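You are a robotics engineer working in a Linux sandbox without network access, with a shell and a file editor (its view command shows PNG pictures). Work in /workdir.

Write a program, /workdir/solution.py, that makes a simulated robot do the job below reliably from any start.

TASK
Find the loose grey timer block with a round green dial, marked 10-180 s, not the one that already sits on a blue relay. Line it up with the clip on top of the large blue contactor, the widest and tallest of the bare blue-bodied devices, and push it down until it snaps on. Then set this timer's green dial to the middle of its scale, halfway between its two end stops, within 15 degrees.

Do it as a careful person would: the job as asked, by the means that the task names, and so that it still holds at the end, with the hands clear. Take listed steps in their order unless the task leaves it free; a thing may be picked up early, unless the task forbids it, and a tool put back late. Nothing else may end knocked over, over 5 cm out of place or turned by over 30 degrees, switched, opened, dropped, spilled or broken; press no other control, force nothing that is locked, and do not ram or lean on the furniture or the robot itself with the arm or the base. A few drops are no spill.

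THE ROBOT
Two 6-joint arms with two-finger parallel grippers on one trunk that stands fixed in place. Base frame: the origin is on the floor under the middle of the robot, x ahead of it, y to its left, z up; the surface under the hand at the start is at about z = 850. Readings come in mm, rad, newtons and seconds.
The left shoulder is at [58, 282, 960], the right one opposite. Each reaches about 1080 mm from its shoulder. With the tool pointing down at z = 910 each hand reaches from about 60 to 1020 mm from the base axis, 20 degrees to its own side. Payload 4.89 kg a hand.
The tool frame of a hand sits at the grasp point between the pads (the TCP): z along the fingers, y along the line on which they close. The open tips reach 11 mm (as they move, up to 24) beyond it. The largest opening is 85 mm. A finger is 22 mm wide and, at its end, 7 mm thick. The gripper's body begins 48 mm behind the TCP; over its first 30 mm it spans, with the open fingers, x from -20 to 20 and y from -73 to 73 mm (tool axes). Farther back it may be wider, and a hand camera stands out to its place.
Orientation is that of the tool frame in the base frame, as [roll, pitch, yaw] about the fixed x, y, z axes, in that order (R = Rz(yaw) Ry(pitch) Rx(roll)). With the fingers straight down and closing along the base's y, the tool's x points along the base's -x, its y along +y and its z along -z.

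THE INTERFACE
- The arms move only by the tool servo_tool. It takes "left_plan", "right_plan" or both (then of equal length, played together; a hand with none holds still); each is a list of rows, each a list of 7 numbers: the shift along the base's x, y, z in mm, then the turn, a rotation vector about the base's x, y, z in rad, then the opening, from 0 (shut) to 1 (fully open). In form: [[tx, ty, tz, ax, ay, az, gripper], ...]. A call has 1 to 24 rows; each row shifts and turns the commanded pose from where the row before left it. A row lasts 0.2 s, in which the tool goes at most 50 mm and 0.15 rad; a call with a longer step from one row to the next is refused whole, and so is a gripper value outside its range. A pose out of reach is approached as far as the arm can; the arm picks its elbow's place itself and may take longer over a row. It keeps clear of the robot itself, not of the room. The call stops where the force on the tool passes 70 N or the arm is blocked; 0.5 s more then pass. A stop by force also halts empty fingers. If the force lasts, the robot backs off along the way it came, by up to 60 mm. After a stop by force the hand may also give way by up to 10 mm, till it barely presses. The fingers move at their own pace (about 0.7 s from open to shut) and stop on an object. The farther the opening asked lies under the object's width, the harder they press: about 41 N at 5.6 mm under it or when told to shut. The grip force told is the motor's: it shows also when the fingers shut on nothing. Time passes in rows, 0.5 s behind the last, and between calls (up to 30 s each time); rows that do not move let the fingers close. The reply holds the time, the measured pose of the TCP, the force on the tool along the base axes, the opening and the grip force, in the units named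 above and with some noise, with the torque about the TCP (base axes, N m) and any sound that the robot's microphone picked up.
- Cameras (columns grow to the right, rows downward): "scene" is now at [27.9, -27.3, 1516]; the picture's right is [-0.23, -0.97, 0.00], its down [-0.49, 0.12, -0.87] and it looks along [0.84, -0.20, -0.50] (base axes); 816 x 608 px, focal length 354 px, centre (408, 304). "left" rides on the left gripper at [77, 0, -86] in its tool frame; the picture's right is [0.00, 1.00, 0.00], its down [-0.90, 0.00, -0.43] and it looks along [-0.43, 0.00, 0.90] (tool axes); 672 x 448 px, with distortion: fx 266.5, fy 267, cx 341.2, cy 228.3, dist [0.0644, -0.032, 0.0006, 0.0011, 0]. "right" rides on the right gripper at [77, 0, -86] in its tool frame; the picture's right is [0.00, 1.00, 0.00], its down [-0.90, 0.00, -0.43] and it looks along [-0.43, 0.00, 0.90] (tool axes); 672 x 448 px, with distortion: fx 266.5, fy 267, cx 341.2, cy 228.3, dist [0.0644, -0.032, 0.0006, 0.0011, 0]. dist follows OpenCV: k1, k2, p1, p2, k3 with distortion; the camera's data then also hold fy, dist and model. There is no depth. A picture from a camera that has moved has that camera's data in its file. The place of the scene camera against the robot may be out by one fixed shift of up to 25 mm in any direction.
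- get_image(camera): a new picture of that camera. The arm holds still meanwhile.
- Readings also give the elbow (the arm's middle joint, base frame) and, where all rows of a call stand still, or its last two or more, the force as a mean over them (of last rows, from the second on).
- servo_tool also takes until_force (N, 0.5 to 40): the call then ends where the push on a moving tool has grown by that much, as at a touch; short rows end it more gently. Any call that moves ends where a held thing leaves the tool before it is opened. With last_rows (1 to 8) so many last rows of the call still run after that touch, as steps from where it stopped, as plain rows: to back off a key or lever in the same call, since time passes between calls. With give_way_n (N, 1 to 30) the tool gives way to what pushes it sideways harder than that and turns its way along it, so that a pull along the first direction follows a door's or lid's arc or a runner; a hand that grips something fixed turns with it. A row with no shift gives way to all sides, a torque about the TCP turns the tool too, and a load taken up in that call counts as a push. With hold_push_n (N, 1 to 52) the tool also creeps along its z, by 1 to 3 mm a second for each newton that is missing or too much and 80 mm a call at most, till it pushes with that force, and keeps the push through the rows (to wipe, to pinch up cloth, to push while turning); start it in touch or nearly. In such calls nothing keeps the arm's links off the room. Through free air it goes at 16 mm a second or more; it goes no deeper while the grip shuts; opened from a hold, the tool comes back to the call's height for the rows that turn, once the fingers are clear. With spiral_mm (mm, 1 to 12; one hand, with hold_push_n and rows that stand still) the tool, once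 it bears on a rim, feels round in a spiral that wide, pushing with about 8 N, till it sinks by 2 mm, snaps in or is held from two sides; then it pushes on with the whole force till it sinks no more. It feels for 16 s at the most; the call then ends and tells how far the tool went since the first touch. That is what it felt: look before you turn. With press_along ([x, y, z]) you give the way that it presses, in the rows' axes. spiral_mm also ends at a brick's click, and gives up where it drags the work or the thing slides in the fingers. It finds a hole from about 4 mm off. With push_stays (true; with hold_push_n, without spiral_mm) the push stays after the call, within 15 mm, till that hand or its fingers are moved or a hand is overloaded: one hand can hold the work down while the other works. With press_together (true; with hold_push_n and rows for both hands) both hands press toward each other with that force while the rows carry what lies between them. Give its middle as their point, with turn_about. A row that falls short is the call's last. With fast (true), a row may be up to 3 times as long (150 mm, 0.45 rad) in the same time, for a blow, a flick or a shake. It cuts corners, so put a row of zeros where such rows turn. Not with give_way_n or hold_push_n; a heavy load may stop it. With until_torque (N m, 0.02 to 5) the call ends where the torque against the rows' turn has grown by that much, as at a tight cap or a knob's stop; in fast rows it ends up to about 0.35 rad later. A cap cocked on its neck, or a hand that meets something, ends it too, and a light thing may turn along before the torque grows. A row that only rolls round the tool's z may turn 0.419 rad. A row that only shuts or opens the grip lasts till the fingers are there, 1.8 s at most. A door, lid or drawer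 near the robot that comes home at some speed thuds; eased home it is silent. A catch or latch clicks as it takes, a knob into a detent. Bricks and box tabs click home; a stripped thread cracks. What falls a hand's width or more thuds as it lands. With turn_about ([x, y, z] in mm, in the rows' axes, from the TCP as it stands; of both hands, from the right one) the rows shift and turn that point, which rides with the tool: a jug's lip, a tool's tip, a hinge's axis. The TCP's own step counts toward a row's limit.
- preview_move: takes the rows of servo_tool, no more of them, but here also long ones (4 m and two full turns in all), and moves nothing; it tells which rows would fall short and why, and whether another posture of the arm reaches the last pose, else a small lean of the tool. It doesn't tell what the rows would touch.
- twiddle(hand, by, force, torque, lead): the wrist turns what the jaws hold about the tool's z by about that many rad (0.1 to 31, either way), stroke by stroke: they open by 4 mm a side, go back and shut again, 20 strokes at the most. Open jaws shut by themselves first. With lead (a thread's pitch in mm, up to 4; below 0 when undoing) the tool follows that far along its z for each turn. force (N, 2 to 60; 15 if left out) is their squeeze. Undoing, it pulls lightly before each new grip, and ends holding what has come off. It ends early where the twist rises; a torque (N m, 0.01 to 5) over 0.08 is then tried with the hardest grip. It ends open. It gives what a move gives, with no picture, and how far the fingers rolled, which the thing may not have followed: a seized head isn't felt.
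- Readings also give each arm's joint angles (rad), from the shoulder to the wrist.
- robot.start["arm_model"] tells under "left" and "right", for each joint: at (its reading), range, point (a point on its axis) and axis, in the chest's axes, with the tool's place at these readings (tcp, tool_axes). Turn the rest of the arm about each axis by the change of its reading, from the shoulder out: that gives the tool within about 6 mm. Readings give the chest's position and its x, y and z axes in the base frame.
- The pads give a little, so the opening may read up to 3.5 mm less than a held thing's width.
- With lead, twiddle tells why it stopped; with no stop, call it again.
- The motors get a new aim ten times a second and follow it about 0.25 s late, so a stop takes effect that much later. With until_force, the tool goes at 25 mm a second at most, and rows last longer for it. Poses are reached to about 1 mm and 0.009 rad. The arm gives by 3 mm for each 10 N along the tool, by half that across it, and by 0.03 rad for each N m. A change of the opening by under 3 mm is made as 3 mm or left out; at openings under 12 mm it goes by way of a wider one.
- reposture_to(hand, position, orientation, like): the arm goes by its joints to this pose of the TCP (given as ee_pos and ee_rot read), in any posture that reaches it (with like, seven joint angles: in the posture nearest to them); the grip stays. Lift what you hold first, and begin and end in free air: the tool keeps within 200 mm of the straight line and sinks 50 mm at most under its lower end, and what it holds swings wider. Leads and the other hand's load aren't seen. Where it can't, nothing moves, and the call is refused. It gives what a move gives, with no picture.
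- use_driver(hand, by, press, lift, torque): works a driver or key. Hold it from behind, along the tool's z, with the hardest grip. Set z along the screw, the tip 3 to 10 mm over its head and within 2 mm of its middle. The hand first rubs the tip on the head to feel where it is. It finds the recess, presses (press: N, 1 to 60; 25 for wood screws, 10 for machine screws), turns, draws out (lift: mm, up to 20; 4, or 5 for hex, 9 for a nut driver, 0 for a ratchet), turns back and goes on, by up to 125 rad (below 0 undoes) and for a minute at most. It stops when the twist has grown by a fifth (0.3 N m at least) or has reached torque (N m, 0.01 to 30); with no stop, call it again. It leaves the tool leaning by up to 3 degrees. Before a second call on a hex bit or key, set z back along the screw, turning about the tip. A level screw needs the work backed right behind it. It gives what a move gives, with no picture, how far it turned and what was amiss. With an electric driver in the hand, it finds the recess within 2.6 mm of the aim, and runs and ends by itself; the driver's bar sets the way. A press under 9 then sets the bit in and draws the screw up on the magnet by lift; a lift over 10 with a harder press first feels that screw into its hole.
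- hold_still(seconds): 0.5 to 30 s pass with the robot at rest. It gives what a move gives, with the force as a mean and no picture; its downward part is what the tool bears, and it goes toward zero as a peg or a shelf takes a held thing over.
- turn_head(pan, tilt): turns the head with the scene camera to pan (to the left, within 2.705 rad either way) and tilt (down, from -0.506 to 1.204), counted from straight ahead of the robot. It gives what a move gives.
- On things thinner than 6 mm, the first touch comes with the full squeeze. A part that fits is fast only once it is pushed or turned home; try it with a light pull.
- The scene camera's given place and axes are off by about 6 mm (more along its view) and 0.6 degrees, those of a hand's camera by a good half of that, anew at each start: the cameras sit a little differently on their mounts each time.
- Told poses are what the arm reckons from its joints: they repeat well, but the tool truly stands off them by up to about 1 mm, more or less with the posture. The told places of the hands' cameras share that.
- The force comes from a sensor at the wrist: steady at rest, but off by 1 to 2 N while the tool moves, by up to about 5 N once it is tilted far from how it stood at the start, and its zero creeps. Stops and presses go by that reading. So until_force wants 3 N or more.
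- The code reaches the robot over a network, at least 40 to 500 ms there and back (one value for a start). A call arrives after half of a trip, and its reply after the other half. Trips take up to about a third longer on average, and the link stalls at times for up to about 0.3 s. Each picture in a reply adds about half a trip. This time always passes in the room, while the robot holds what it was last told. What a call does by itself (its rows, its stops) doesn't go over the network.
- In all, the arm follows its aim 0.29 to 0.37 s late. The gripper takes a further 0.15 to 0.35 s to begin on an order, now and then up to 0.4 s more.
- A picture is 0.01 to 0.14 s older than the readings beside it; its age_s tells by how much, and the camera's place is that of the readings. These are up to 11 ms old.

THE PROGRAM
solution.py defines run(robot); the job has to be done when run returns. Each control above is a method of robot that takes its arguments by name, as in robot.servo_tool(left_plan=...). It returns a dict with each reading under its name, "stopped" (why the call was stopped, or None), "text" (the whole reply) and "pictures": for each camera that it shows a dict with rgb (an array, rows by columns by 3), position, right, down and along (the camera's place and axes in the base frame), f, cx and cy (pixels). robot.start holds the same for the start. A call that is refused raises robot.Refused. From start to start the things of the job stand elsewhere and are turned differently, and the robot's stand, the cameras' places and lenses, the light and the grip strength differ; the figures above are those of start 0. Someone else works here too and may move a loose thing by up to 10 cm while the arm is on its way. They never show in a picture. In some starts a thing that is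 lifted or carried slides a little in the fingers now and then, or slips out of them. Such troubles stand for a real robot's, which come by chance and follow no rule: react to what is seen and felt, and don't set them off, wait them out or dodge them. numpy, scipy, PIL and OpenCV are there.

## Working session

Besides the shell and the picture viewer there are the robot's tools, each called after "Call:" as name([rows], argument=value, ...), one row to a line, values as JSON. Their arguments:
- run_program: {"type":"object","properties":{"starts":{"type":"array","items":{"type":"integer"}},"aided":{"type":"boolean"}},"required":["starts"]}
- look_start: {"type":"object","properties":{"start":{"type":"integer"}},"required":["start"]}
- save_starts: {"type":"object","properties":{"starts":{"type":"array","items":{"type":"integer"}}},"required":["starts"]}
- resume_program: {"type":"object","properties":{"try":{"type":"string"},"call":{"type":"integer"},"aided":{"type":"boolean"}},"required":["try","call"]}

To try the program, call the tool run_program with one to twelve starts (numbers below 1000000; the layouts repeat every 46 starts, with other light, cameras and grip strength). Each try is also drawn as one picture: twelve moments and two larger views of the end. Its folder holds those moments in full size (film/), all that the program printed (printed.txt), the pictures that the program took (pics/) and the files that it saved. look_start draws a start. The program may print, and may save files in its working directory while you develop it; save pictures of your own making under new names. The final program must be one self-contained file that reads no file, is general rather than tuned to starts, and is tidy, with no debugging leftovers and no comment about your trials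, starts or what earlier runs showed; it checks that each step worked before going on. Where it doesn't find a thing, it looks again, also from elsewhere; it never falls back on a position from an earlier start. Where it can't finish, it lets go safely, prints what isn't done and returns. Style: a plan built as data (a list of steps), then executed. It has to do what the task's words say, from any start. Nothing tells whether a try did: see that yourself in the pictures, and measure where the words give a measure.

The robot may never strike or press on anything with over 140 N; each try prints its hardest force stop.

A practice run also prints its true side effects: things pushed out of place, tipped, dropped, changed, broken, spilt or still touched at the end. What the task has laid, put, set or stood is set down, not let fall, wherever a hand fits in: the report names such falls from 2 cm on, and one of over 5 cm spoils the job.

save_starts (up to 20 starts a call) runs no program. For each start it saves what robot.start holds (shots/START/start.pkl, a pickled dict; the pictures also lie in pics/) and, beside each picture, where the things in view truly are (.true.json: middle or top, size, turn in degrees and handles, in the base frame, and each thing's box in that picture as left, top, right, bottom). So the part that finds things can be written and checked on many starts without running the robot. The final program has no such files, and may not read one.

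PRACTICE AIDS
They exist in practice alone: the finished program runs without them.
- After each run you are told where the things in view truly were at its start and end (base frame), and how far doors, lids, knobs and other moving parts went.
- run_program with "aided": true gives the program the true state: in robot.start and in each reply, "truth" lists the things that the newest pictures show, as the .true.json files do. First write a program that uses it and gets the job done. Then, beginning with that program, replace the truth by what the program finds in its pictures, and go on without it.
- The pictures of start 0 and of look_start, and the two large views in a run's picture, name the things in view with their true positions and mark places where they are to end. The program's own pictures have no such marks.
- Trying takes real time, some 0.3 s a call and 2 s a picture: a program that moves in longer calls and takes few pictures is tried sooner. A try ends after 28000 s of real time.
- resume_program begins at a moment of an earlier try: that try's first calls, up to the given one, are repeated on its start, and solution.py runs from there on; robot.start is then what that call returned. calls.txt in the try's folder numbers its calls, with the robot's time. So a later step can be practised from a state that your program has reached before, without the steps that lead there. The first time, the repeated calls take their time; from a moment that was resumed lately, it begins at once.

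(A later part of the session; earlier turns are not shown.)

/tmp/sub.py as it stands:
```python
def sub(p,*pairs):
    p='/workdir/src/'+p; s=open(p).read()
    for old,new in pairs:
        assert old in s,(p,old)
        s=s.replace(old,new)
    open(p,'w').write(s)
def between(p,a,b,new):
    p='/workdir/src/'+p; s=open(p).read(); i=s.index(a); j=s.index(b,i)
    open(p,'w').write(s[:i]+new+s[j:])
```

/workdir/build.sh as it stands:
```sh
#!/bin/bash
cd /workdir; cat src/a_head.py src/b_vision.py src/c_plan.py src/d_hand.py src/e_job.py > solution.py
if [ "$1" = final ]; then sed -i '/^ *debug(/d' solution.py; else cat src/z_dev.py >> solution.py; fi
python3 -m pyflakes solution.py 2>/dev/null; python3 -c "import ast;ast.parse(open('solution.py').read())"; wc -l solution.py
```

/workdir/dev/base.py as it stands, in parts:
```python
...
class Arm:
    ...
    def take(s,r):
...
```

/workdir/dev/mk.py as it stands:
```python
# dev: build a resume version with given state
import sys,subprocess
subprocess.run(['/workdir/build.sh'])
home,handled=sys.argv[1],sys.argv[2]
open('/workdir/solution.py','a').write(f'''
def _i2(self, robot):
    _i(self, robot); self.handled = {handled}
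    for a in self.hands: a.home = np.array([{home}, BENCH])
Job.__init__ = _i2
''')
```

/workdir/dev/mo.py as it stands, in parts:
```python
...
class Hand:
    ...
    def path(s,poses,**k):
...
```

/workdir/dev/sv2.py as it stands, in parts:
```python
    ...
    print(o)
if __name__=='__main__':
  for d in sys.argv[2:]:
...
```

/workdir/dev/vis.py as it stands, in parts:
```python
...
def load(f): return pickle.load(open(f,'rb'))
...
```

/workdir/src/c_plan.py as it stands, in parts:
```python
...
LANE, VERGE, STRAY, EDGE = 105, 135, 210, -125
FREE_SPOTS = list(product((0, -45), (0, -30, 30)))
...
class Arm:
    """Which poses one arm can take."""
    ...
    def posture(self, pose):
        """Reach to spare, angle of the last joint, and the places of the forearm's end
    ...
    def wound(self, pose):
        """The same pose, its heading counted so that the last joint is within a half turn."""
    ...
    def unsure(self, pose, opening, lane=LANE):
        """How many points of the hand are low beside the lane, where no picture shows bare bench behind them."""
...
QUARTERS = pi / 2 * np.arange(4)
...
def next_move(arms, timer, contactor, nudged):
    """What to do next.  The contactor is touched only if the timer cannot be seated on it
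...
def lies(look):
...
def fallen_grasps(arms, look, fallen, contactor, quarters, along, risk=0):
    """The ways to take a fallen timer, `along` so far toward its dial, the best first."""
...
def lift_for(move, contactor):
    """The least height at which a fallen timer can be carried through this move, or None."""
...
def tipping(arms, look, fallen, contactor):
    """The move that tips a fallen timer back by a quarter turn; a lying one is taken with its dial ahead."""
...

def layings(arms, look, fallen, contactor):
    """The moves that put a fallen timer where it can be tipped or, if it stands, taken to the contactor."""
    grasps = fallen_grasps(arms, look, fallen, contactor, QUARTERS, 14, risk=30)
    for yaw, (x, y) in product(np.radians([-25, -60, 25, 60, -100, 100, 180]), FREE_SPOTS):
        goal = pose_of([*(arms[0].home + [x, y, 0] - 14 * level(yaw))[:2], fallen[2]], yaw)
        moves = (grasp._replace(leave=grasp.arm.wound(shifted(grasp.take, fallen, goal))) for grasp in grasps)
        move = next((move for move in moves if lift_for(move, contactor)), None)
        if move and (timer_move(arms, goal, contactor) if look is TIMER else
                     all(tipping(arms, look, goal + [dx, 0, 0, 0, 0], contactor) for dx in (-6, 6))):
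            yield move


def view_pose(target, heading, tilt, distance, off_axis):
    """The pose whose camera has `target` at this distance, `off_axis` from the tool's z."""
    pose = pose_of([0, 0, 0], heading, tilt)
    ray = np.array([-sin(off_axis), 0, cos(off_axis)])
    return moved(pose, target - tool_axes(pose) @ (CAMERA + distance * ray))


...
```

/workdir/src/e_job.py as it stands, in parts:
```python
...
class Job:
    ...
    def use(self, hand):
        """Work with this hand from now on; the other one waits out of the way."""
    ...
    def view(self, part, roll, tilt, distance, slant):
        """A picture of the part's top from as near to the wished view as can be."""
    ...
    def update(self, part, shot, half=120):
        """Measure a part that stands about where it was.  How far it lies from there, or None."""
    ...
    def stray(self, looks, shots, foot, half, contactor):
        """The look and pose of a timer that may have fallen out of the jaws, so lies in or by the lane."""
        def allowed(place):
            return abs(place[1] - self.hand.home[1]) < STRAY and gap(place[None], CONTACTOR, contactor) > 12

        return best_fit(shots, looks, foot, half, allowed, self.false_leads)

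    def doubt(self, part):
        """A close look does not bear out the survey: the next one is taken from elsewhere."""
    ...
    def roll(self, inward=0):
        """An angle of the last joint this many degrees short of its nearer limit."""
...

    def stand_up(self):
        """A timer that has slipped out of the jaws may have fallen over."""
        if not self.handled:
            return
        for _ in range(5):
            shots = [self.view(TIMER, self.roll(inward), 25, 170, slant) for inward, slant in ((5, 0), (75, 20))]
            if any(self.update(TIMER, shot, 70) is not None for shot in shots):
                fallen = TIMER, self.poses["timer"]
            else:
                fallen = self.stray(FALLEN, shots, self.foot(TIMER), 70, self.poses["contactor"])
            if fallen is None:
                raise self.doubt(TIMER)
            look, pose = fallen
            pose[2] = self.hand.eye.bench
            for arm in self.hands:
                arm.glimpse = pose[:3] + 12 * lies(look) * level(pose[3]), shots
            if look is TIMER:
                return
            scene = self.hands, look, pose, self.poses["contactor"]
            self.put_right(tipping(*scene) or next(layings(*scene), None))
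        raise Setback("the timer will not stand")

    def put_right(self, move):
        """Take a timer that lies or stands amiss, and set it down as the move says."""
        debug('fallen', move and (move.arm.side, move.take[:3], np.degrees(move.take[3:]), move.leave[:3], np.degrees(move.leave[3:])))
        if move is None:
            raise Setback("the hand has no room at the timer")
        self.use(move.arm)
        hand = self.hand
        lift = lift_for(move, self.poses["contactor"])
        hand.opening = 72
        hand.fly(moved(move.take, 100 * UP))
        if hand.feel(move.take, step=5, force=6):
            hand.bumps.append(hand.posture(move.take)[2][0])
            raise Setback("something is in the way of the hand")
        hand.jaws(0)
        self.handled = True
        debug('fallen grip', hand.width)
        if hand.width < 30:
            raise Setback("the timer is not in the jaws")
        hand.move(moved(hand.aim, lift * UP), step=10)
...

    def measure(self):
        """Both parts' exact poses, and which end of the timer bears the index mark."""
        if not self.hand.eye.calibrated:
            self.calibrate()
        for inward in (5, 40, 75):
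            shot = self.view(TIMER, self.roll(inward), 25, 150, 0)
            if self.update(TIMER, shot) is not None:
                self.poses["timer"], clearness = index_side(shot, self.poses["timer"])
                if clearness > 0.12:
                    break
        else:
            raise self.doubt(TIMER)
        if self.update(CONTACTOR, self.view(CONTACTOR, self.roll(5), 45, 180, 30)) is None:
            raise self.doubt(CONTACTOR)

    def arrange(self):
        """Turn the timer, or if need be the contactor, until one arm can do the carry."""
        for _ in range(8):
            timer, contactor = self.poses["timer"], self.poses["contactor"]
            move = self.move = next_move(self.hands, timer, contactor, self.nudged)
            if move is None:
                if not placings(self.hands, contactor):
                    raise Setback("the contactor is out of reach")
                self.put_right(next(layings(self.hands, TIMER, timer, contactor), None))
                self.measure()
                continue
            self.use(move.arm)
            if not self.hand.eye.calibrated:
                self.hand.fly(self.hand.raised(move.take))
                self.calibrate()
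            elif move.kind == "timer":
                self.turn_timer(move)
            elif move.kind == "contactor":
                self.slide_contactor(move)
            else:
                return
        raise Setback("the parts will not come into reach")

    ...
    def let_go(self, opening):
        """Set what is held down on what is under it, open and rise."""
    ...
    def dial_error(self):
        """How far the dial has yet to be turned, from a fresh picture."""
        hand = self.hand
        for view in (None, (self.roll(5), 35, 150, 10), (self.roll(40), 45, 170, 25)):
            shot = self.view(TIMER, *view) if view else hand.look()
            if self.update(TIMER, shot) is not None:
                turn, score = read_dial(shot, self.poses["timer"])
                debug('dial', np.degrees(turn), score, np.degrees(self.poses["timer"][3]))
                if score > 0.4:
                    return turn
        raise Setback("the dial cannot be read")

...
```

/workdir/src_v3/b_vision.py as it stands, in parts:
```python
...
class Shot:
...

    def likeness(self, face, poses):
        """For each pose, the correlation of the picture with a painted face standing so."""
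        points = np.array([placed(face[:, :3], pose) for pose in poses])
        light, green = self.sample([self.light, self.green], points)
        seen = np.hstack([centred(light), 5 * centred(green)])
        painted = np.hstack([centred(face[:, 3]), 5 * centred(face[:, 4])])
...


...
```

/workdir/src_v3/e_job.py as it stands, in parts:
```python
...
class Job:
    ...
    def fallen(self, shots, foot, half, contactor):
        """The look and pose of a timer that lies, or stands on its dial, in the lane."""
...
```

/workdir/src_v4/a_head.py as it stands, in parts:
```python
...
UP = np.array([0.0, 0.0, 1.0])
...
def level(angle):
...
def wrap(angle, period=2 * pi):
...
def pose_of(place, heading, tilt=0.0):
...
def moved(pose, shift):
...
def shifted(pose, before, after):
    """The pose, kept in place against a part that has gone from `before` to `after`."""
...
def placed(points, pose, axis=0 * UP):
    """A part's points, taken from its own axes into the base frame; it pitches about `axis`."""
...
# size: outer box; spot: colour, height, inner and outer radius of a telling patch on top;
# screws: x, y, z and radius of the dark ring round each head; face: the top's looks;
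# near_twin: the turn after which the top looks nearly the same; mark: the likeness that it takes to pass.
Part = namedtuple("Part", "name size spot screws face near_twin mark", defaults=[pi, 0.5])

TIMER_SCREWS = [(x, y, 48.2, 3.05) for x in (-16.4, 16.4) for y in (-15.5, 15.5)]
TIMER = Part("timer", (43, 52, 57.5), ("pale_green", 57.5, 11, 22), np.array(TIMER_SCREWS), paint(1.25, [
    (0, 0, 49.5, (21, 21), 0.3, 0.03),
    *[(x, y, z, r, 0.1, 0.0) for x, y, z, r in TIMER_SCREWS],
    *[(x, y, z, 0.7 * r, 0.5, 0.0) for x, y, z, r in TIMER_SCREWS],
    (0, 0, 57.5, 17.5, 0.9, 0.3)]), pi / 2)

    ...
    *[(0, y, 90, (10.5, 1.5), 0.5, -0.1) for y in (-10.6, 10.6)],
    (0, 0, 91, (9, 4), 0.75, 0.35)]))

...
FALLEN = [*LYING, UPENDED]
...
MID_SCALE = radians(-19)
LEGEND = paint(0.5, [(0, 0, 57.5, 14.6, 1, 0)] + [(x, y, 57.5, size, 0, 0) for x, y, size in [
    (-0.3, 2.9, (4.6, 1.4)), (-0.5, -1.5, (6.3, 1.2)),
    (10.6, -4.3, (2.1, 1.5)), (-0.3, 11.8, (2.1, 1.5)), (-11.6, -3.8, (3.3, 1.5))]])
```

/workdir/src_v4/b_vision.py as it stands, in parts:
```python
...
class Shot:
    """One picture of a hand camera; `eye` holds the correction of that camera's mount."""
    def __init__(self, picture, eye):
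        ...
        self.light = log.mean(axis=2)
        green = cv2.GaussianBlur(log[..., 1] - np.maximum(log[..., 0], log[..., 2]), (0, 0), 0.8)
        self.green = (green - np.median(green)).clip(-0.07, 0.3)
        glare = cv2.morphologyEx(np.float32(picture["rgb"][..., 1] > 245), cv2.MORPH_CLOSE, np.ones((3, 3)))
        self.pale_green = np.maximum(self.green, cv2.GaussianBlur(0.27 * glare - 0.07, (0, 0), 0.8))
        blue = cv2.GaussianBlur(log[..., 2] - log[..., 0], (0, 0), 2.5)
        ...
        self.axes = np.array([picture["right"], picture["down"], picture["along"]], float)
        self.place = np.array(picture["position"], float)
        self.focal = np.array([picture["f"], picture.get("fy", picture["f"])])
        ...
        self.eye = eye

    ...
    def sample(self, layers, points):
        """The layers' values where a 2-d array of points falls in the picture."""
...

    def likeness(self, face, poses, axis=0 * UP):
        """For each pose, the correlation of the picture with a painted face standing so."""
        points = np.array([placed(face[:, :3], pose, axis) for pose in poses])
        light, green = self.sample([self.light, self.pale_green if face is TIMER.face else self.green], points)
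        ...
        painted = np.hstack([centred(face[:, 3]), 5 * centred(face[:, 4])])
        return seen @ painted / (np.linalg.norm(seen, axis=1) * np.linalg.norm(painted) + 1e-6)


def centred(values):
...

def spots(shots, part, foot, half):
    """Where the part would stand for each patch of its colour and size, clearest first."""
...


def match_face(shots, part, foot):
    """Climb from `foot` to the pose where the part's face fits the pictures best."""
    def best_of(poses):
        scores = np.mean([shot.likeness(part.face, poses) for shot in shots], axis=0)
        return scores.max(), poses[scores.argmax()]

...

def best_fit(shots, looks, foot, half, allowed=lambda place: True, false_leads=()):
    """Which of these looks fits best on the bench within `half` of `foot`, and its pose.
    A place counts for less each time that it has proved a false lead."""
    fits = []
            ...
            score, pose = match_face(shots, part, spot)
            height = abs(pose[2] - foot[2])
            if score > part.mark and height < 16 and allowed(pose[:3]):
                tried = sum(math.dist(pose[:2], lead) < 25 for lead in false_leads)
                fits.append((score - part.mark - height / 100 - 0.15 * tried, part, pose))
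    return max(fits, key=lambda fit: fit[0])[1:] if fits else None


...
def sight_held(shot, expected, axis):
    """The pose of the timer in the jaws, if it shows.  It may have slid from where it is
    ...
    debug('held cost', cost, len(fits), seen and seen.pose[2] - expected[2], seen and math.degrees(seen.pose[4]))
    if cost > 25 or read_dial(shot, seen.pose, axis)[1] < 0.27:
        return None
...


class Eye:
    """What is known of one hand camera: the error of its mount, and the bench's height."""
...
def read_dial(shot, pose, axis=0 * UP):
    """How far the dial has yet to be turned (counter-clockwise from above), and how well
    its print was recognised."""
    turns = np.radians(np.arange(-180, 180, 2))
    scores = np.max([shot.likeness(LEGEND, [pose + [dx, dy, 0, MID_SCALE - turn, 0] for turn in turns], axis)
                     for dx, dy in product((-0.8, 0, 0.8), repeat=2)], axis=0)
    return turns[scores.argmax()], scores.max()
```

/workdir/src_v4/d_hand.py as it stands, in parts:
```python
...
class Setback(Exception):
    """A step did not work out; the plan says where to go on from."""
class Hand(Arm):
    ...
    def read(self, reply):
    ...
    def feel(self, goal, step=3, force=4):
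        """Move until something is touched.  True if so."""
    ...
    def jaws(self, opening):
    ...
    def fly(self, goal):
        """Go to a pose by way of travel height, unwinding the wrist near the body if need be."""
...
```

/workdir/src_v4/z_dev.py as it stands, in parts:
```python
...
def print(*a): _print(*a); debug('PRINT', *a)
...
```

View /tmp/o.png

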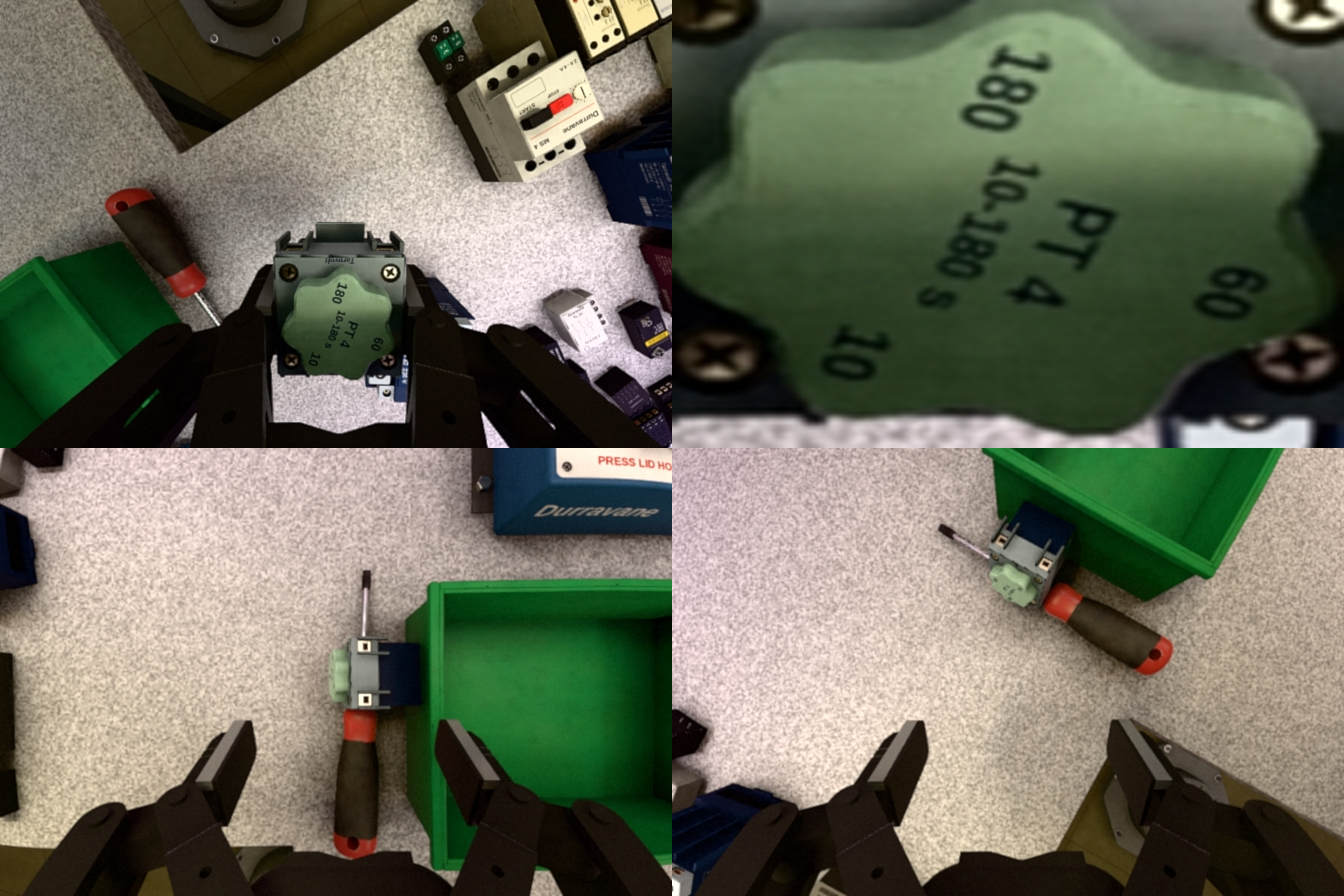

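```bash
cd /workdir && cat dev/hd5.py | head -40; cat > dev/base2.py <<'E'
import sys; sys.path.insert(0,'/workdir/dev')
import pickle, numpy as np, math, glob
def debug(*a): pass
exec(''.join(open(f'/workdir/src/{n}.py').read() for n in ('a_head','b_vision','c_plan')))
np.set_printoptions(precision=2,suppress=True,linewidth=200)
def shot_of(f):
    d=pickle.load(open(f,'rb')); e=Eye(); e.fix=d.get('fix',e.fix); e.bench=d.get('bench',850.)
    T={}
    for t in d.get('truth') or []: T.setdefault(t['name'],t)
    return Shot(d['pic'],e),T,d
E
cat > /tmp/a.py <<'E'
exec(open('/workdir/dev/base2.py').read())
for names in (('p083','p085'),('p088','p092')):
    shots=[shot_of(f'/workdir/runs/030_start120/{n}.pkl')[0] for n in names]
    foot=np.array([787,-226,850.])
    for k,part in enumerate(FALLEN):
        for sp in spots(shots,part,foot,50):
            s,p=match_face(shots,part,sp); print(names,k,sp[:2].round(),round(s,2),p[:3].round(),round(math.degrees(p[3])))
E
python3 /tmp/a.py
```

```text
import sys,glob,pickle,re
out=[]
debug=lambda *a:out.append(a)
exec(open('/workdir/src/a_head.py').read()+open('/workdir/src/b_vision.py').read())
np.set_printoptions(precision=1,suppress=True)
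num=lambda s:[float(x) for x in re.findall(r'-?\d+\.?\d*',s)]
for d in sorted(glob.glob('/workdir/runs/019*')+glob.glob('/workdir/runs/02*')):
    try: L=open(d+'/log.txt').read().split('\n')
    except: continue
    done=set()
    for l in L:
        b=l.split('] ',1)[-1]
        if b.startswith(' plan') and 'None' not in b: side=b.split()[2]
        if b.startswith(' took'): took=np.array(num(b)[1:4])
        if b.startswith('held cost') or b.startswith(' held ['):
            n=int(re.search(r' c(\d+)\]',l)[1])
            if n in done: continue
            done.add(n)
            D=pickle.load(open(f'{d}/p{n:03d}.pkl','rb')); eye=Eye(); eye.fix=D['fix']
            A=Rotation.from_euler('xyz',D['last'][side+'_ee_rot']).as_matrix(); P=np.array(D['last'][side+'_ee_pos'])
            t=[t for t in D['truth'] if t['name']=='pneumatic timer'][0]
            head=math.atan2(A[0,1],-A[1,1]); yaw=head+pi/2*round((radians(t['yaw'])-head)/(pi/2))
            exp=pose_of(P+A@took,yaw); out.clear()
            r=sight_held(Shot(D['pic'],eye),exp,A[:,1])
            print(d[14:],n,'t',t['tilt'],None if r is None else (r[:3]-exp[:3],round(math.degrees(r[4]),1)),sorted({(round(float(o[1]),2),round(o[2]),o[3]) for o in out if o[0]=='held like'},reverse=True))
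('p083', 'p085') 0 [ 792. -247.] 0.47 [ 789. -238.  867.] 267
('p083', 'p085') 1 [ 792. -247.] 0.41 [ 789. -241.  866.] 268
('p083', 'p085') 2 [ 792. -232.] 0.31 [ 794. -242.  854.] 201
('p083', 'p085') 2 [ 828. -270.] 0.33 [ 806. -239.  854.] 18
('p088', 'p092') 0 [ 792. -242.] 0.49 [ 790. -238.  865.] 260
('p088', 'p092') 0 [ 830. -272.] 0.37 [ 836. -300.  816.] 181
('p088', 'p092') 1 [ 792. -242.] 0.42 [ 789. -243.  856.] 261
('p088', 'p092') 1 [ 830. -272.] 0.33 [ 802. -243.  869.] 241
('p088', 'p092') 2 [ 790. -236.] 0.31 [ 789. -241.  851.] 14
('p088', 'p092') 2 [ 826. -260.] 0.32 [ 789. -243.  849.] 90
```

```bash
cd /workdir && cat > dev/dl.py <<'E'
exec(open('/workdir/dev/base2.py').read())
import re
old=read_dial
def new(shot, pose, axis=0 * UP):
    cell, half = 0.25, 72
    x, y = np.meshgrid(*[np.arange(-half, half + 1) * cell] * 2)
    light, = shot.sample([shot.light], placed(np.dstack([x, y, 0 * x + TIMER.size[2]]), pose, axis))
    ink = cv2.GaussianBlur(cv2.morphologyEx(light, cv2.MORPH_BLACKHAT, np.ones((15, 15))), (0, 0), 2.5)
    ways = list(product((-0.8, 0, 0.8), (-0.8, 0, 0.8), np.radians(range(-180, 180, 2))))
    points = np.array([placed(LEGEND[:, :3], [dx, dy, 0, MID_SCALE - turn, 0]) for dx, dy, turn in ways])
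    seen = centred(cv2.remap(ink, np.float32(points[..., :2] / cell + half), None, cv2.INTER_LINEAR))
    painted = centred(-LEGEND[:, 3])
    scores = seen @ painted / (np.linalg.norm(seen, axis=1) * np.linalg.norm(painted) + 1e-6)
    return ways[scores.argmax()][2], scores.max()
num=lambda s:[float(x) for x in re.findall(r'-?\d+\.?\d*',s)]
R=[];H=[]
for d in sorted(glob.glob('/workdir/runs/02[3-9]*')+glob.glob('/workdir/runs/03*')):
    try: L=open(d+'/log.txt').read().split('\n')
    except: continue
    nh=0
    for l in L:
        b=l.split('] ',1)[-1]
        if b.startswith(' plan') and 'None' not in b: side=b.split()[2]
        if b.startswith(' took'): took=np.array(num(b)[1:4])
        if b.startswith(' see timer ['): v=num(b)
        if b.startswith('dial '):
            n=int(re.search(r' c(\d+)\]',l)[1]); s,T,D=shot_of(f'{d}/p{n:03d}.pkl')
            if '10-180 s delay dial' not in T: continue
            pose=pose_of(v[:3],radians(v[3])); now=T['10-180 s delay dial']['now']
            o,w=old(s,pose),new(s,pose); R.append((math.degrees(o[0])-now,o[1],math.degrees(w[0])-now,w[1]))
        if b.startswith('held cost') and nh<4:
            nh+=1; n=int(re.search(r' c(\d+)\]',l)[1]); s,T,D=shot_of(f'{d}/p{n:03d}.pkl')
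            A=Rotation.from_euler('xyz',D['last'][side+'_ee_rot']).as_matrix(); P=np.array(D['last'][side+'_ee_pos'])
            t=T['pneumatic timer']; head=math.atan2(A[0,1],-A[1,1]); yaw=head+pi/2*round((radians(t['yaw'])-head)/(pi/2))
            got=[]
            def read_dial(*a): got.append((old(*a)[1],new(*a)[1])); return 0,1
            r=sight_held(s,pose_of(P+A@took,yaw),A[:,1])
            if got: H.append((d[14:],n,t['tilt'],round(abs(math.degrees(r[4]))),*np.round(got[0],2)))
R=np.array(R); print(len(R),'mean',R.mean(0),'\nmin',R.min(0),'\nmax',R.max(0))
good=[h for h in H if abs(h[2]-h[3])<6]; print(len(good),'good: old',np.sort([h[4] for h in good])[:8],'new',np.sort([h[5] for h in good])[:8])
for h in H:
    if h not in good: print(*h)
E
timeout 570 python3 dev/dl.py
```

```text
107 mean [ 0.01  0.63 -0.03  0.84] 
min [-1.7   0.43 -1.3   0.81] 
max [1.3  0.76 1.2  0.87]
63 good: old [0.23 0.24 0.24 0.25 0.28 0.34 0.35 0.37] new [0.58 0.72 0.72 0.72 0.73 0.73 0.73 0.78]
025_start33 78 48 0 0.11 0.16
027_start22 188 66 10 0.26 0.16
029_start41 113 36 25 0.14 0.27
```

```bash
cd /workdir && python3 - <<'E'
import sys; sys.path.insert(0,'/tmp')
from sub import *
between('b_vision.py','    turns = np.radians(np.arange(-180, 180, 2))\n','    return turns[scores.argmax()], scores.max()','''    cell, half = 0.25, 72
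    x, y = np.meshgrid(*[np.arange(-half, half + 1) * cell] * 2)
    light, = shot.sample([shot.light], placed(np.dstack([x, y, 0 * x + TIMER.size[2]]), pose, axis))
    ink = cv2.GaussianBlur(cv2.morphologyEx(light, cv2.MORPH_BLACKHAT, np.ones((15, 15))), (0, 0), 2.5)
    ways = list(product((-0.8, 0, 0.8), (-0.8, 0, 0.8), np.radians(range(-180, 180, 2))))
    points = np.array([placed(LEGEND[:, :3], [x, y, 0, MID_SCALE - turn, 0]) for x, y, turn in ways])
    seen = cv2.remap(ink, np.float32(points[..., :2] / cell + half), None, cv2.INTER_LINEAR)
    scores = correlation(centred(seen), centred(-LEGEND[:, 3]))
''')
sub('b_vision.py',('    return turns[scores.argmax()], scores.max()','    return ways[scores.argmax()][2], scores.max()'),
('''        return seen @ painted / (np.linalg.norm(seen, axis=1) * np.linalg.norm(painted) + 1e-6)
''','''        return correlation(seen, painted)
'''),
('''def spots(shots''','''def correlation(rows, pattern):
    return rows @ pattern / (np.linalg.norm(rows, axis=1) * np.linalg.norm(pattern) + 1e-6)


def spots(shots'''),
('def likeness(self, face, poses, axis=0 * UP):','def likeness(self, face, poses):'),
('placed(face[:, :3], pose, axis) for pose in poses','placed(face[:, :3], pose) for pose in poses'),
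('[1] < 0.27:','[1] < 0.4:'),
('''    its print was recognised."""''','''    its print was recognised.  Only thin dark strokes count, so shadows do not."""'''))
sub('e_job.py',('if score > 0.4:','if score > 0.55:'))
E
cat > dev/ch.py <<'E'
exec(open('/workdir/dev/base2.py').read())
def changes(picture, earlier):
    now, then = (cv2.GaussianBlur(np.log(np.float32(p["rgb"]) + 20), (0, 0), 1.2) for p in (picture, earlier))
    near = np.ones((5, 5))
    change = np.maximum(cv2.erode(then, near) - now, now - cv2.dilate(then, near)).max(axis=2)
    mask = cv2.morphologyEx(np.uint8(change > 0.1), cv2.MORPH_OPEN, np.ones((3, 3)))
    mask = cv2.morphologyEx(mask, cv2.MORPH_CLOSE, np.ones((11, 11)))
    rgb = picture["rgb"]; light=rgb.sum(axis=2)
    plain = np.median(rgb[light > np.median(light)], axis=0)
    return {**picture, "rgb": np.where(mask[..., None], rgb, plain)}
if __name__=='__main__':
  ims=[]
  for d,n,m in (('030_start120','p083','p004'),('030_start120','p085','p006'),('029_start41','p188','p004'),('029_start41','p273','p006')):
    a,b=(pickle.load(open(f'/workdir/runs/{d}/{k}.pkl','rb'))['pic'] for k in (n,m))
    print(np.array(a['position'])-b['position'],np.array(a['along'])-b['along'],np.array(a['right'])-b['right'])
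    ims.append(np.uint8(changes(a,b)['rgb'])[...,::-1])
  cv2.imwrite('/tmp/o.png',np.vstack([np.hstack(ims[:2]),np.hstack(ims[2:])]))
E
python3 dev/ch.py
```

```text
[-0.9  2.  -0.4] [ 0.   -0.01  0.  ] [-0.01  0.    0.  ]
[-1.5  1.1 -0.2] [ 0.   -0.01  0.  ] [-0.01  0.    0.  ]
[ 0.3  0.2 -0.6] [ 0. -0.  0.] [ 0. -0.  0.]
[-0.4  0.3 -1.1] [-0. -0. -0.] [ 0. -0.  0.]
```

View /tmp/o.png

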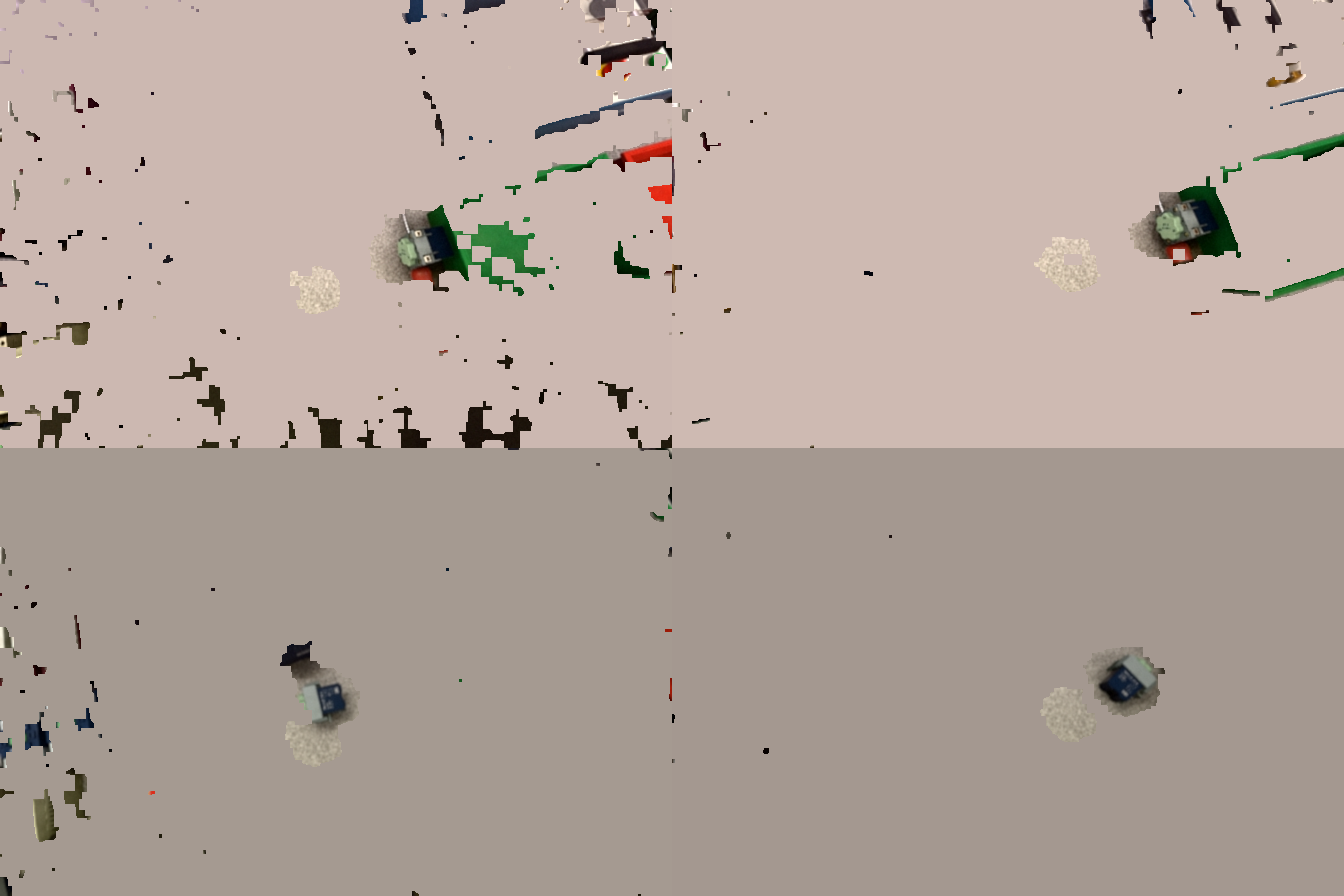

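```bash
cd /workdir && cat > dev/fa.py <<'E'
exec(open('/workdir/dev/base2.py').read())
import re,os
# close pairs on a timer that is not upright
def cases():
    out=[]
    for d in sorted(glob.glob('/workdir/runs/0[123]*')):
        if not os.path.exists(d+'/log.txt'): continue
        fs=sorted(glob.glob(d+'/p*.pkl')); seen=set()
        for l in open(d+'/log.txt'):
            if '] fallen (' in l or '] fallen None' in l or 'stand the timer up if it has fallen: the timer does not show' in l:
                n=int(re.search(r' c(\d+)\]',l)[1]); two=[f for f in fs if int(f[-7:-4])<=n][-2:]
                T={}
                for f in two:
                    for t in pickle.load(open(f,'rb'))['truth'] or []: T.setdefault(t['name'],t)
                if 'pneumatic timer' not in T: continue
                t=T['pneumatic timer']; key=tuple(t['centre'])
                if key in seen: continue
                seen.add(key); dl=T.get('10-180 s delay dial')
                out.append((two,np.array(t['centre'],float),t['tilt'],dl and np.array(dl['centre'],float)))
    return out
if not os.path.exists('/tmp/cases.pkl'): pickle.dump(cases(),open('/tmp/cases.pkl','wb'))
C=pickle.load(open('/tmp/cases.pkl','rb'))
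def fit(shots,foot):
    F=[(*match_face(shots,p,s),k) for k,p in enumerate(FALLEN) for s in spots(shots,p,foot,45)]
    F=[f for f in F if -16<f[1][2]-850<30]
    return max(F,key=lambda f:f[0]-FALLEN[f[2]].mark-abs(f[1][2]-850)/100) if F else None
def show(f,c,dl):
    if f is None: return 'none'.ljust(30)
    s,p,k=f; mid=p[:3]+(k<2)*11*level(p[3])
    e='' if dl is None or k==2 else round(math.degrees(wrap(p[3]-math.atan2(*(dl-c)[1::-1]))))
    return f'k{k} {s:.2f} d{math.dist(mid[:2],c[:2]):.0f} z{p[2]-850:.0f} a{e}'.ljust(30)
if __name__=='__main__':
  for two,c,tilt,dl in C:
    shots=[shot_of(f)[0] for f in two]; foot=np.array([*c[:2],850.])
    a=fit(shots,foot)
    for s in shots:
        g=cv2.GaussianBlur(s.log[...,1]-np.maximum(s.log[...,0],s.log[...,2]),(0,0),0.8); g-=np.median(g)
        s.green=np.minimum(g,1.2-2.5*g).clip(-0.07,0.3)
    b=fit(shots,foot)
    print(two[0][14:-4].ljust(18),f't{tilt:.0f}'.ljust(5),show(a,c,dl),show(b,c,dl))
E
timeout 570 python3 dev/fa.py
```

```text
020_start6/p236    t12   none                           none                          
025_start22/p116   t67   k0 0.62 d2 z4 a1               k0 0.62 d2 z4 a1              
026_start22/p009   t67   k0 0.71 d2 z0 a1               k0 0.71 d2 z0 a1              
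027_start22/p009   t67   k0 0.64 d1 z-1 a0              k0 0.64 d1 z-1 a0             
027_start22/p090   t67   k0 0.83 d6 z10 a1              k0 0.83 d6 z10 a1             
027_start22/p205   t72   k1 0.70 d2 z-5 a0              k1 0.70 d2 z-5 a0             
029_start41/p124   t67   k0 0.76 d3 z4 a1               k0 0.76 d3 z4 a1              
029_start41/p193   t89   k0 0.72 d2 z0 a-1              k0 0.72 d2 z0 a-1             
029_start41/p214   t89   k0 0.69 d1 z-1 a1              k0 0.69 d1 z-1 a1             
029_start41/p236   t90   k1 0.70 d3 z1 a1               k1 0.70 d3 z1 a1              
029_start41/p255   t72   k1 0.77 d3 z0 a0               k1 0.77 d3 z0 a0              
029_start41/p276   t89   k0 0.63 d1 z-5 a3              k0 0.63 d1 z-5 a3             
029_start41/p295   t89   k0 0.69 d2 z-1 a2              k0 0.69 d2 z-1 a2             
029_start41/p315   t89   k0 0.64 d2 z0 a3               k0 0.64 d2 z0 a3              
029_start41/p336   t89   k0 0.61 d2 z-4 a2              k0 0.61 d2 z-4 a2             
029_start41/p376   t89   k0 0.65 d2 z-0 a-1             k0 0.65 d2 z-0 a-1            
030_start120/p088  t79   k1 0.42 d27 z6 a171            k0 0.57 d1 z28 a2             
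```

```bash
cd /workdir && python3 - <<'E'
import sys; sys.path.insert(0,'/tmp')
from sub import *
sub('b_vision.py',('''        self.green = (green - np.median(green)).clip(-0.07, 0.3)
''','''        green -= np.median(green)
        self.green = green.clip(-0.07, 0.3)
        self.mild_green = np.minimum(green, 1.2 - 2.5 * green).clip(-0.07, 0.3)
'''),
('np.maximum(self.green, cv2.GaussianBlur(0.27','np.maximum(self.mild_green, cv2.GaussianBlur(0.27'),
('''    def likeness(self, face, poses):
        """For each pose, the correlation of the picture with a painted face standing so."""
        points = np.array([placed(face[:, :3], pose) for pose in poses])
        light, green = self.sample([self.light, self.pale_green if face is TIMER.face else self.green], points)
''','''    def likeness(self, part, poses):
        """For each pose, the correlation of the picture with the part's painted face standing so."""
        face = part.face
        points = np.array([placed(face[:, :3], pose) for pose in poses])
        light, green = self.sample([self.light, getattr(self, part.green)], points)
'''),
('shot.likeness(part.face, poses)','shot.likeness(part, poses)'),
('def best_fit(shots, looks, foot, half, allowed=lambda place: True, false_leads=()):','def best_fit(shots, looks, foot, half, allowed=lambda place: True, false_leads=(), rise=16):'),
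('''    """Which of these looks fits best on the bench within `half` of `foot`, and its pose.
    A place counts for less each time that it has proved a false lead."""''','''    """Which of these looks fits best within `half` of `foot` and at most `rise` over it, and its pose.
    A place counts for less each time that it has proved a false lead."""'''),
('''            height = abs(pose[2] - foot[2])
            if score > part.mark and height < 16 and allowed(pose[:3]):''','''            height = pose[2] - foot[2]
            if score > part.mark and -16 < height < rise and allowed(pose[:3]):'''),
('score - part.mark - height / 100 - 0.15','score - part.mark - abs(height) / 100 - 0.15'))
sub('a_head.py',('''# screws: x, y, z and radius of the dark ring round each head; face: the top's looks;
# near_twin: the turn after which the top looks nearly the same; mark: the likeness that it takes to pass.
Part = namedtuple("Part", "name size spot screws face near_twin mark", defaults=[pi, 0.5])
''','''# screws: x, y, z and radius of the dark ring round each head; face: the top's looks;
# green: the picture's layer that the face's green is compared with; near_twin: the turn
# after which the top looks nearly the same; mark: the likeness that it takes to pass.
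Part = namedtuple("Part", "name size spot screws face green near_twin mark", defaults=["mild_green", pi, 0.5])
'''),
('(0, 0, 57.5, 17.5, 0.9, 0.3)]), pi / 2)','(0, 0, 57.5, 17.5, 0.9, 0.3)]), "pale_green", pi / 2)'),
('(0, 0, 91, (9, 4), 0.75, 0.35)]))','(0, 0, 91, (9, 4), 0.75, 0.35)]), "green")'))
sub('e_job.py',('allowed, self.false_leads)','allowed, self.false_leads, rise=35)'))
between('e_job.py','    def stand_up(self):','    def measure(self):','''    def stand_up(self):
        """A timer that has slipped out of the jaws may have fallen over, or stand askew on something."""
        if not self.handled:
            return
        for _ in range(6):
            shots = [self.view(TIMER, self.roll(inward), 25, 170, slant) for inward, slant in ((5, 0), (75, 20))]
            found = self.stray([TIMER, *FALLEN], shots, self.foot(TIMER), 70, self.poses["contactor"])
            views = shots if not found or found[0] is TIMER else shots[:1]
            square = any(self.update(TIMER, shot, 70) is not None for shot in views)
            if not square and not found:
                raise self.doubt(TIMER)
            look, pose = (TIMER, self.poses["timer"]) if square else found
            pose[2] = self.hand.eye.bench
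            for arm in self.hands:
                arm.glimpse = pose[:3] + 12 * lies(look) * level(pose[3]), shots
            if square:
                return
            scene = self.hands, look, pose, self.poses["contactor"]
            self.put_right(look is not TIMER and tipping(*scene) or laying(*scene))
        raise Setback("the timer will not stand")

    def put_right(self, move):
        """Take a timer that lies or stands amiss, and set it down as the move says.
        Fingers that come down on something low beside it close from there."""
        debug('fallen', move and (move.arm.side, move.take[:3], np.degrees(move.take[3:]), move.leave[:3], np.degrees(move.leave[3:])))
        if move is None:
            raise Setback("the hand has no room at the timer")
        self.use(move.arm)
        hand = self.hand
        lift = lift_for(move, self.poses["contactor"])
        hand.opening = 72
        hand.fly(moved(move.take, 100 * UP))
        if hand.feel(move.take, step=5, force=6):
            hand.move(moved(move.take, (hand.aim[2] + 4 - move.take[2]) * UP))
        short = hand.aim[2] - move.take[2]
        debug('short', short)
        if short > 34:
            hand.bumps.append(hand.posture(move.take)[2][0])
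            raise Setback("something is in the way of the hand")
        hand.jaws(0)
        self.handled = True
        debug('fallen grip', hand.width)
        if hand.width < 30:
            raise Setback("the timer is not in the jaws")
        hand.move(moved(hand.aim, lift * UP), step=10)
        hand.move(moved(move.leave, (short + lift) * UP), step=15)
        hand.move(moved(move.leave, (short + 25) * UP), step=10)
        self.let_go(72)
        self.poses["timer"] = pose_of([*move.leave[:2], hand.eye.bench], 0)

''')
sub('e_job.py',('self.put_right(next(layings(self.hands, TIMER, timer, contactor), None))','self.put_right(laying(self.hands, TIMER, timer, contactor))'))
between('c_plan.py','def layings(','def view_pose(','''def laying(arms, look, fallen, contactor):
    """The move that puts a stray timer on a free spot, if possible where it can be tipped or,
    if it stands, taken to the contactor."""
    grasps = fallen_grasps(arms, look, fallen, contactor, QUARTERS, 14, risk=45)
    makeshift = None
    for yaw, (x, y) in product(np.radians([-25, -60, 25, 60, -100, 100, 180]), FREE_SPOTS):
        goal = pose_of([*(arms[0].home + [x, y, 0] - 14 * level(yaw))[:2], fallen[2]], yaw)
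        moves = (grasp._replace(leave=grasp.arm.wound(shifted(grasp.take, fallen, goal))) for grasp in grasps)
        move = next((move for move in moves if lift_for(move, contactor)), None)
        if move and (next_move(arms, goal, contactor, np.zeros(5)) if look is TIMER else
                     all(tipping(arms, look, goal + [dx, 0, 0, 0, 0], contactor) for dx in (-6, 6))):
            return move
        makeshift = makeshift or move
    return makeshift if math.dist(fallen[:2], arms[0].home[:2]) > 70 else None


''')
E
cat > /tmp/a.py <<'E'
exec(open('/workdir/dev/base2.py').read())
import time
for d,names,foot,home,con in (('030_start120',('p088','p092'),(787,-226),(780,-70),(883,83,11)),('020_start6',None,None,(780,-20),(886,83,6))):
    if names is None:
        two,c,_,_=pickle.load(open('/tmp/cases.pkl','rb'))[0]; foot=c[:2]
    else: two=[f'/workdir/runs/{d}/{n}.pkl' for n in names]
    shots=[shot_of(f)[0] for f in two]
    r=best_fit(shots,[TIMER,*FALLEN],np.array([*foot,850.]),70,rise=35)
    if r is None: print(d,'none'); continue
    look,pose=r; print(d,foot,look is TIMER,pose[:3],np.degrees(pose[3])); pose[2]=850
    arms=[Arm('right'),Arm('left')]
    for a in arms: a.home=np.array([*home,850.]); a.glimpse=pose[:3]+12*lies(look)*level(pose[3]),shots
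    C=pose_of([*con[:2],850],radians(con[2]))
    for g in fallen_grasps(arms,look,pose,C,QUARTERS,14,200)[:6]: print('  ',g.arm.side,np.degrees(g.take[3:]),g.arm.unsure(g.take,72,VERGE))
    t=time.time(); m=laying(arms,look,pose,C); print(m and (m.arm.side,m.take[:3],np.degrees(m.take[3:]),np.degrees(m.leave[3]),lift_for(m,C)),time.time()-t)
E
python3 /tmp/a.py; sed -n '74,80p' runs/030_start120/calls.txt
```

```text
030_start120 (787, -226) True [ 786.41 -203.87  841.5 ] 225.4163376389534
   right [225.42  35.  ] 21
   right [225.42  25.  ] 24
   right [ 45.42 -25.  ] 24
   right [225.42  15.  ] 26
   right [ 45.42 -15.  ] 26
   right [225.42   5.  ] 29
('right', array([ 786.41, -203.87,  879.04]), array([225.42,  25.  ]), np.float64(335.0), 110) 0.22462749481201172
020_start6 [ 795. -173.] True [ 797.66 -168.52  859.85] 50.0
   right [ 50. -15.] 21
   right [230.  15.] 21
   right [ 50. -25.] 21
   right [230.  25.] 21
   right [50. -5.] 22
   right [230.   5.] 22
('right', array([ 797.66, -168.52,  878.58]), array([ 50., -15.]), np.float64(335.0), 110) 0.21515727043151855
74 135.0 s servo_tool
75 137.3 s servo_tool
76 140.6 s servo_tool
77 142.2 s servo_tool
78 144.0 s servo_tool
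79 145.4 s servo_tool
80 146.6 s servo_tool
```

```bash
cd /workdir && python3 - <<'E'
import sys; sys.path.insert(0,'/tmp')
from sub import *
between('e_job.py','            found = self.stray([TIMER, *FALLEN], shots, self.foot(TIMER)','            pose[2] = self.hand.eye.bench','''            search = shots, self.foot(TIMER), 70, self.poses["contactor"]
            fallen = self.stray(FALLEN, *search)
            square = any(self.update(TIMER, shot, 70) is not None for shot in (shots[:1] if fallen else shots))
            found = (TIMER, self.poses["timer"]) if square else fallen or self.stray([TIMER], *search)
            if not found:
                raise self.doubt(TIMER)
            look, pose = found
''')
E
python3 dev/mk.py "780,-70" True
```

```text
1516 solution.py
```

Call:
resume_program(try="030_start120", call=79, aided=true)

```text
start 120: the program ran to its end; ended at 470 s after 169 calls; force stops 0; side effects: none; picture: runs/031_start120/film.png
truly, at the start (base frame, mm): large contactor middle [883.0, 83.0, 896.0], turned 11.0 degrees; 10-180 s delay dial middle [780.0, -70.0, 903.0], turned to -90.0 degrees (shut -135.0, open 135.0); level timer mode dial middle [699.0, 188.0, 915.0], turned to -0.0 degrees (shut -135.0, open 135.0); level timer range dial middle [712.0, 189.0, 915.0], turned to -0.0 degrees (shut -135.0, open 135.0); level timer time dial middle [725.0, 189.0, 917.0], turned to -0.0 degrees (shut -135.0, open 135.0); phase monitor middle [723.0, 163.0, 890.0], turned -90.0 degrees; level timer middle [715.0, 186.0, 882.0], turned -88.0 degrees; time relay middle [723.0, 142.0, 890.0], turned -90.0 degrees; float switch lead middle [744.0, 215.0, 899.0]; time relay middle [724.0, 119.0, 890.0],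 turned -90.0 degrees; float switch middle [710.0, 243.0, 871.0], turned -112.0 degrees; float middle [705.0, 246.0, 865.0], slid to 5.0 (shut 0.0, open 8.0); current dial middle [769.0, 100.0, 926.0], turned to 0.0 degrees (shut -135.0, open 135.0); starter stop button middle [769.0, 86.0, 922.0], slid to 4.0 (shut 0.0, open 4.0); label flap middle [763.0, 307.0, 912.0], turned to -0.0 degrees (shut 0.0, open 100.0); starter start button middle [770.0, 70.0, 926.0], slid to 0.0 (shut 0.0, open 4.0)
truly, at the end (base frame, mm): large contactor middle [883.0, 83.0, 896.0], turned 10.0 degrees; 10-180 s delay dial middle [883.0, 85.0, 993.0], turned to -0.4 degrees (shut -135.0, open 135.0); pneumatic timer middle [883.0, 85.0, 965.0], turned 10.0 degrees; timer release catch middle [887.0, 64.0, 959.0], turned to -0.0 degrees (shut 0.0, open 16.0); contact carrier middle [864.0, 169.0, 924.0], slid to -0.0 (shut 0.0, open 4.0); starter start button middle [770.0, 70.0, 926.0], slid to 0.0 (shut 0.0, open 4.0); current dial middle [769.0, 100.0, 926.0], turned to 0.0 degrees (shut -135.0, open 135.0); starter stop button middle [769.0, 86.0, 922.0], slid to 4.0 (shut 0.0, open 4.0); control relay middle [862.0, 168.0, 889.0], turned -89.0 degrees; contact carrier middle [860.0, 221.0, 924.0], slid to -0.0 (shut 0.0, open 4.0); motor starter middle [769.0, 84.0, 887.0], turned -89.0 degrees; latching relay middle [963.0, 84.0, 861.0], turned -87.0 degrees; four-pole contactor middle [971.0, 182.0, 896.0], turned -90.0 degrees; power relay middle [975.0, 32.0, 863.0], turned -92.0 degrees; control relay middle [862.0, 221.0, 889.0], turned 91.0 degrees; time relay middle [724.0, 119.0, 890.0], turned -90.0 degrees
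truly, parts that move: 10-180 s delay dial turns from -135 (shut) to 135 (open) degrees: -90 at the start, -90 to -0.4 on the way, -0.4 at the end; level timer mode dial turns from -135 (shut) to 135 (open) degrees: -0 at the start, -0 to -0 on the way, -0 at the end; level timer range dial turns from -135 (shut) to 135 (open) degrees: -0 at the start, -0 to -0 on the way, -0 at the end; level timer time dial turns from -135 (shut) to 135 (open) degrees: -0 at the start, -0 to -0 on the way, -0 at the end; float slides from 0 (shut) to 8 (open) mm: 5 at the start, 5 to 5 on the way, 5 at the end; current dial turns from -135 (shut) to 135 (open) degrees: 0 at the start, 0 to 0 on the way, 0 at the end; starter stop button slides from 0 (shut) to 4 (open) mm: 4 at the start, 4 to 4 on the way, 4 at the end; label flap turns from 0 (shut) to 100 (open) degrees: -0 at the start, -0 to -0 on the way, -0 at the end
Could not stand the timer up if it has fallen: stopped in row 8 (right hand): the held thing left the tool; the commanded pose is now the measured one.
The timer is on the contactor and its dial is at mid-scale.
```

```bash
cd /workdir && grep "fallen\|short\|PRINT\|truth pneum" runs/031_start120/log.txt | sed 's/large \[[^]]*\] y11 t0//; s/array//g' | cut -c1-140 | head -20; grep -n "PRINT\|STOP" runs/020_start6/log.txt | cut -c1-110 | tail -12; python3 dev/mk.py "780,-20" True
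```

```text
[155s c4]   truth pneum [787, -226, 886] y180 t79   dial -90 catch -0
[168s c9]   truth pneum [787, -226, 886] y180 t79   dial -90 catch -0
[174s c13] fallen ('right', ([ 787.6, -225.9,  878.6]), ([ 90., -15.]), ([780. , -70. , 878.6]), ([335., -15.]))
[193s c19] short 17.42
[195s c20] fallen grip 42.80
[207s c23] PRINT Could not stand the timer up if it has fallen: stopped in row 8 (right hand): the held thing left the tool; the commanded p
[214s c28]   truth pneum [798, -105, 878] y30 t99   dial -90 catch -0
[216s c30]   truth pneum [798, -105, 878] y30 t99   dial -90
[225s c33]   truth pneum [798, -105, 878] y30 t99   dial -90 catch -0
[231s c37] fallen ('right', ([ 807.9, -122.5,  878.6]), ([301.1, -15. ]), ([780., -70., 892.]), ([360.,  58.]))
[242s c41] short 0.00
[245s c42] fallen grip 43.20
[262s c52]   truth pneum [790, -71, 875] y90 t0   dial -90 catch -0
[268s c56] done stand the timer up if it has fallen
[288s c68]   truth pneum [790, -71, 875] y90 t0   dial -90 catch -0
[320s c88]   truth pneum [790, -71, 875] y90 t0   dial -90 catch -0
[340s c97]   truth pneum [791, -69, 875] y10 t0   dial -90 catch -0
[367s c111]   truth pneum [791, -69, 875] y10 t0   dial -90 catch -0
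[399s c128]   truth pneum [792, -69, 992] y11 t0   dial -90 catch -0
[403s c130]   truth pneum [873, 147, 992] y11 t0   dial -90 catch -0
39:[182s c114] PRINT Could not pick up the timer: stopped in row 12 (left hand): the held thing left the tool;
46:[231s c140] STOP stopped in row 10 (right hand): the held thing left the tool; the commanded pose is now th
47:[231s c140] PRINT Could not stand the timer up if it has fallen: stopped in row 10 (right hand): the held t
76:[395s c224] PRINT Could not snap it onto the contactor: the held timer does not show.
77:[400s c227] STOP stopped in row 8 (left hand): the held thing left the tool; the commanded pose is now the 
79:[400s c227] PRINT Could not get clear: stopped in row 8 (left hand): the held thing left the tool; the comm
86:[422s c240] PRINT Could not stand the timer up if it has fallen: the timer does not show from close by.
90:[439s c254] PRINT Could not stand the timer up if it has fallen: the timer does not show from close by.
96:[466s c272] PRINT Could not stand the timer up if it has fallen: the timer does not show from close by.
102:[485s c286] PRINT Could not stand the timer up if it has fallen: the timer does not show from close by.
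109:[511s c308] PRINT Could not measure both from close by: the timer's top does not show.
110:[515s c311] PRINT Not done: find the timer and the contactor; stand the timer up if it has fallen; measure
1516 solution.py
```

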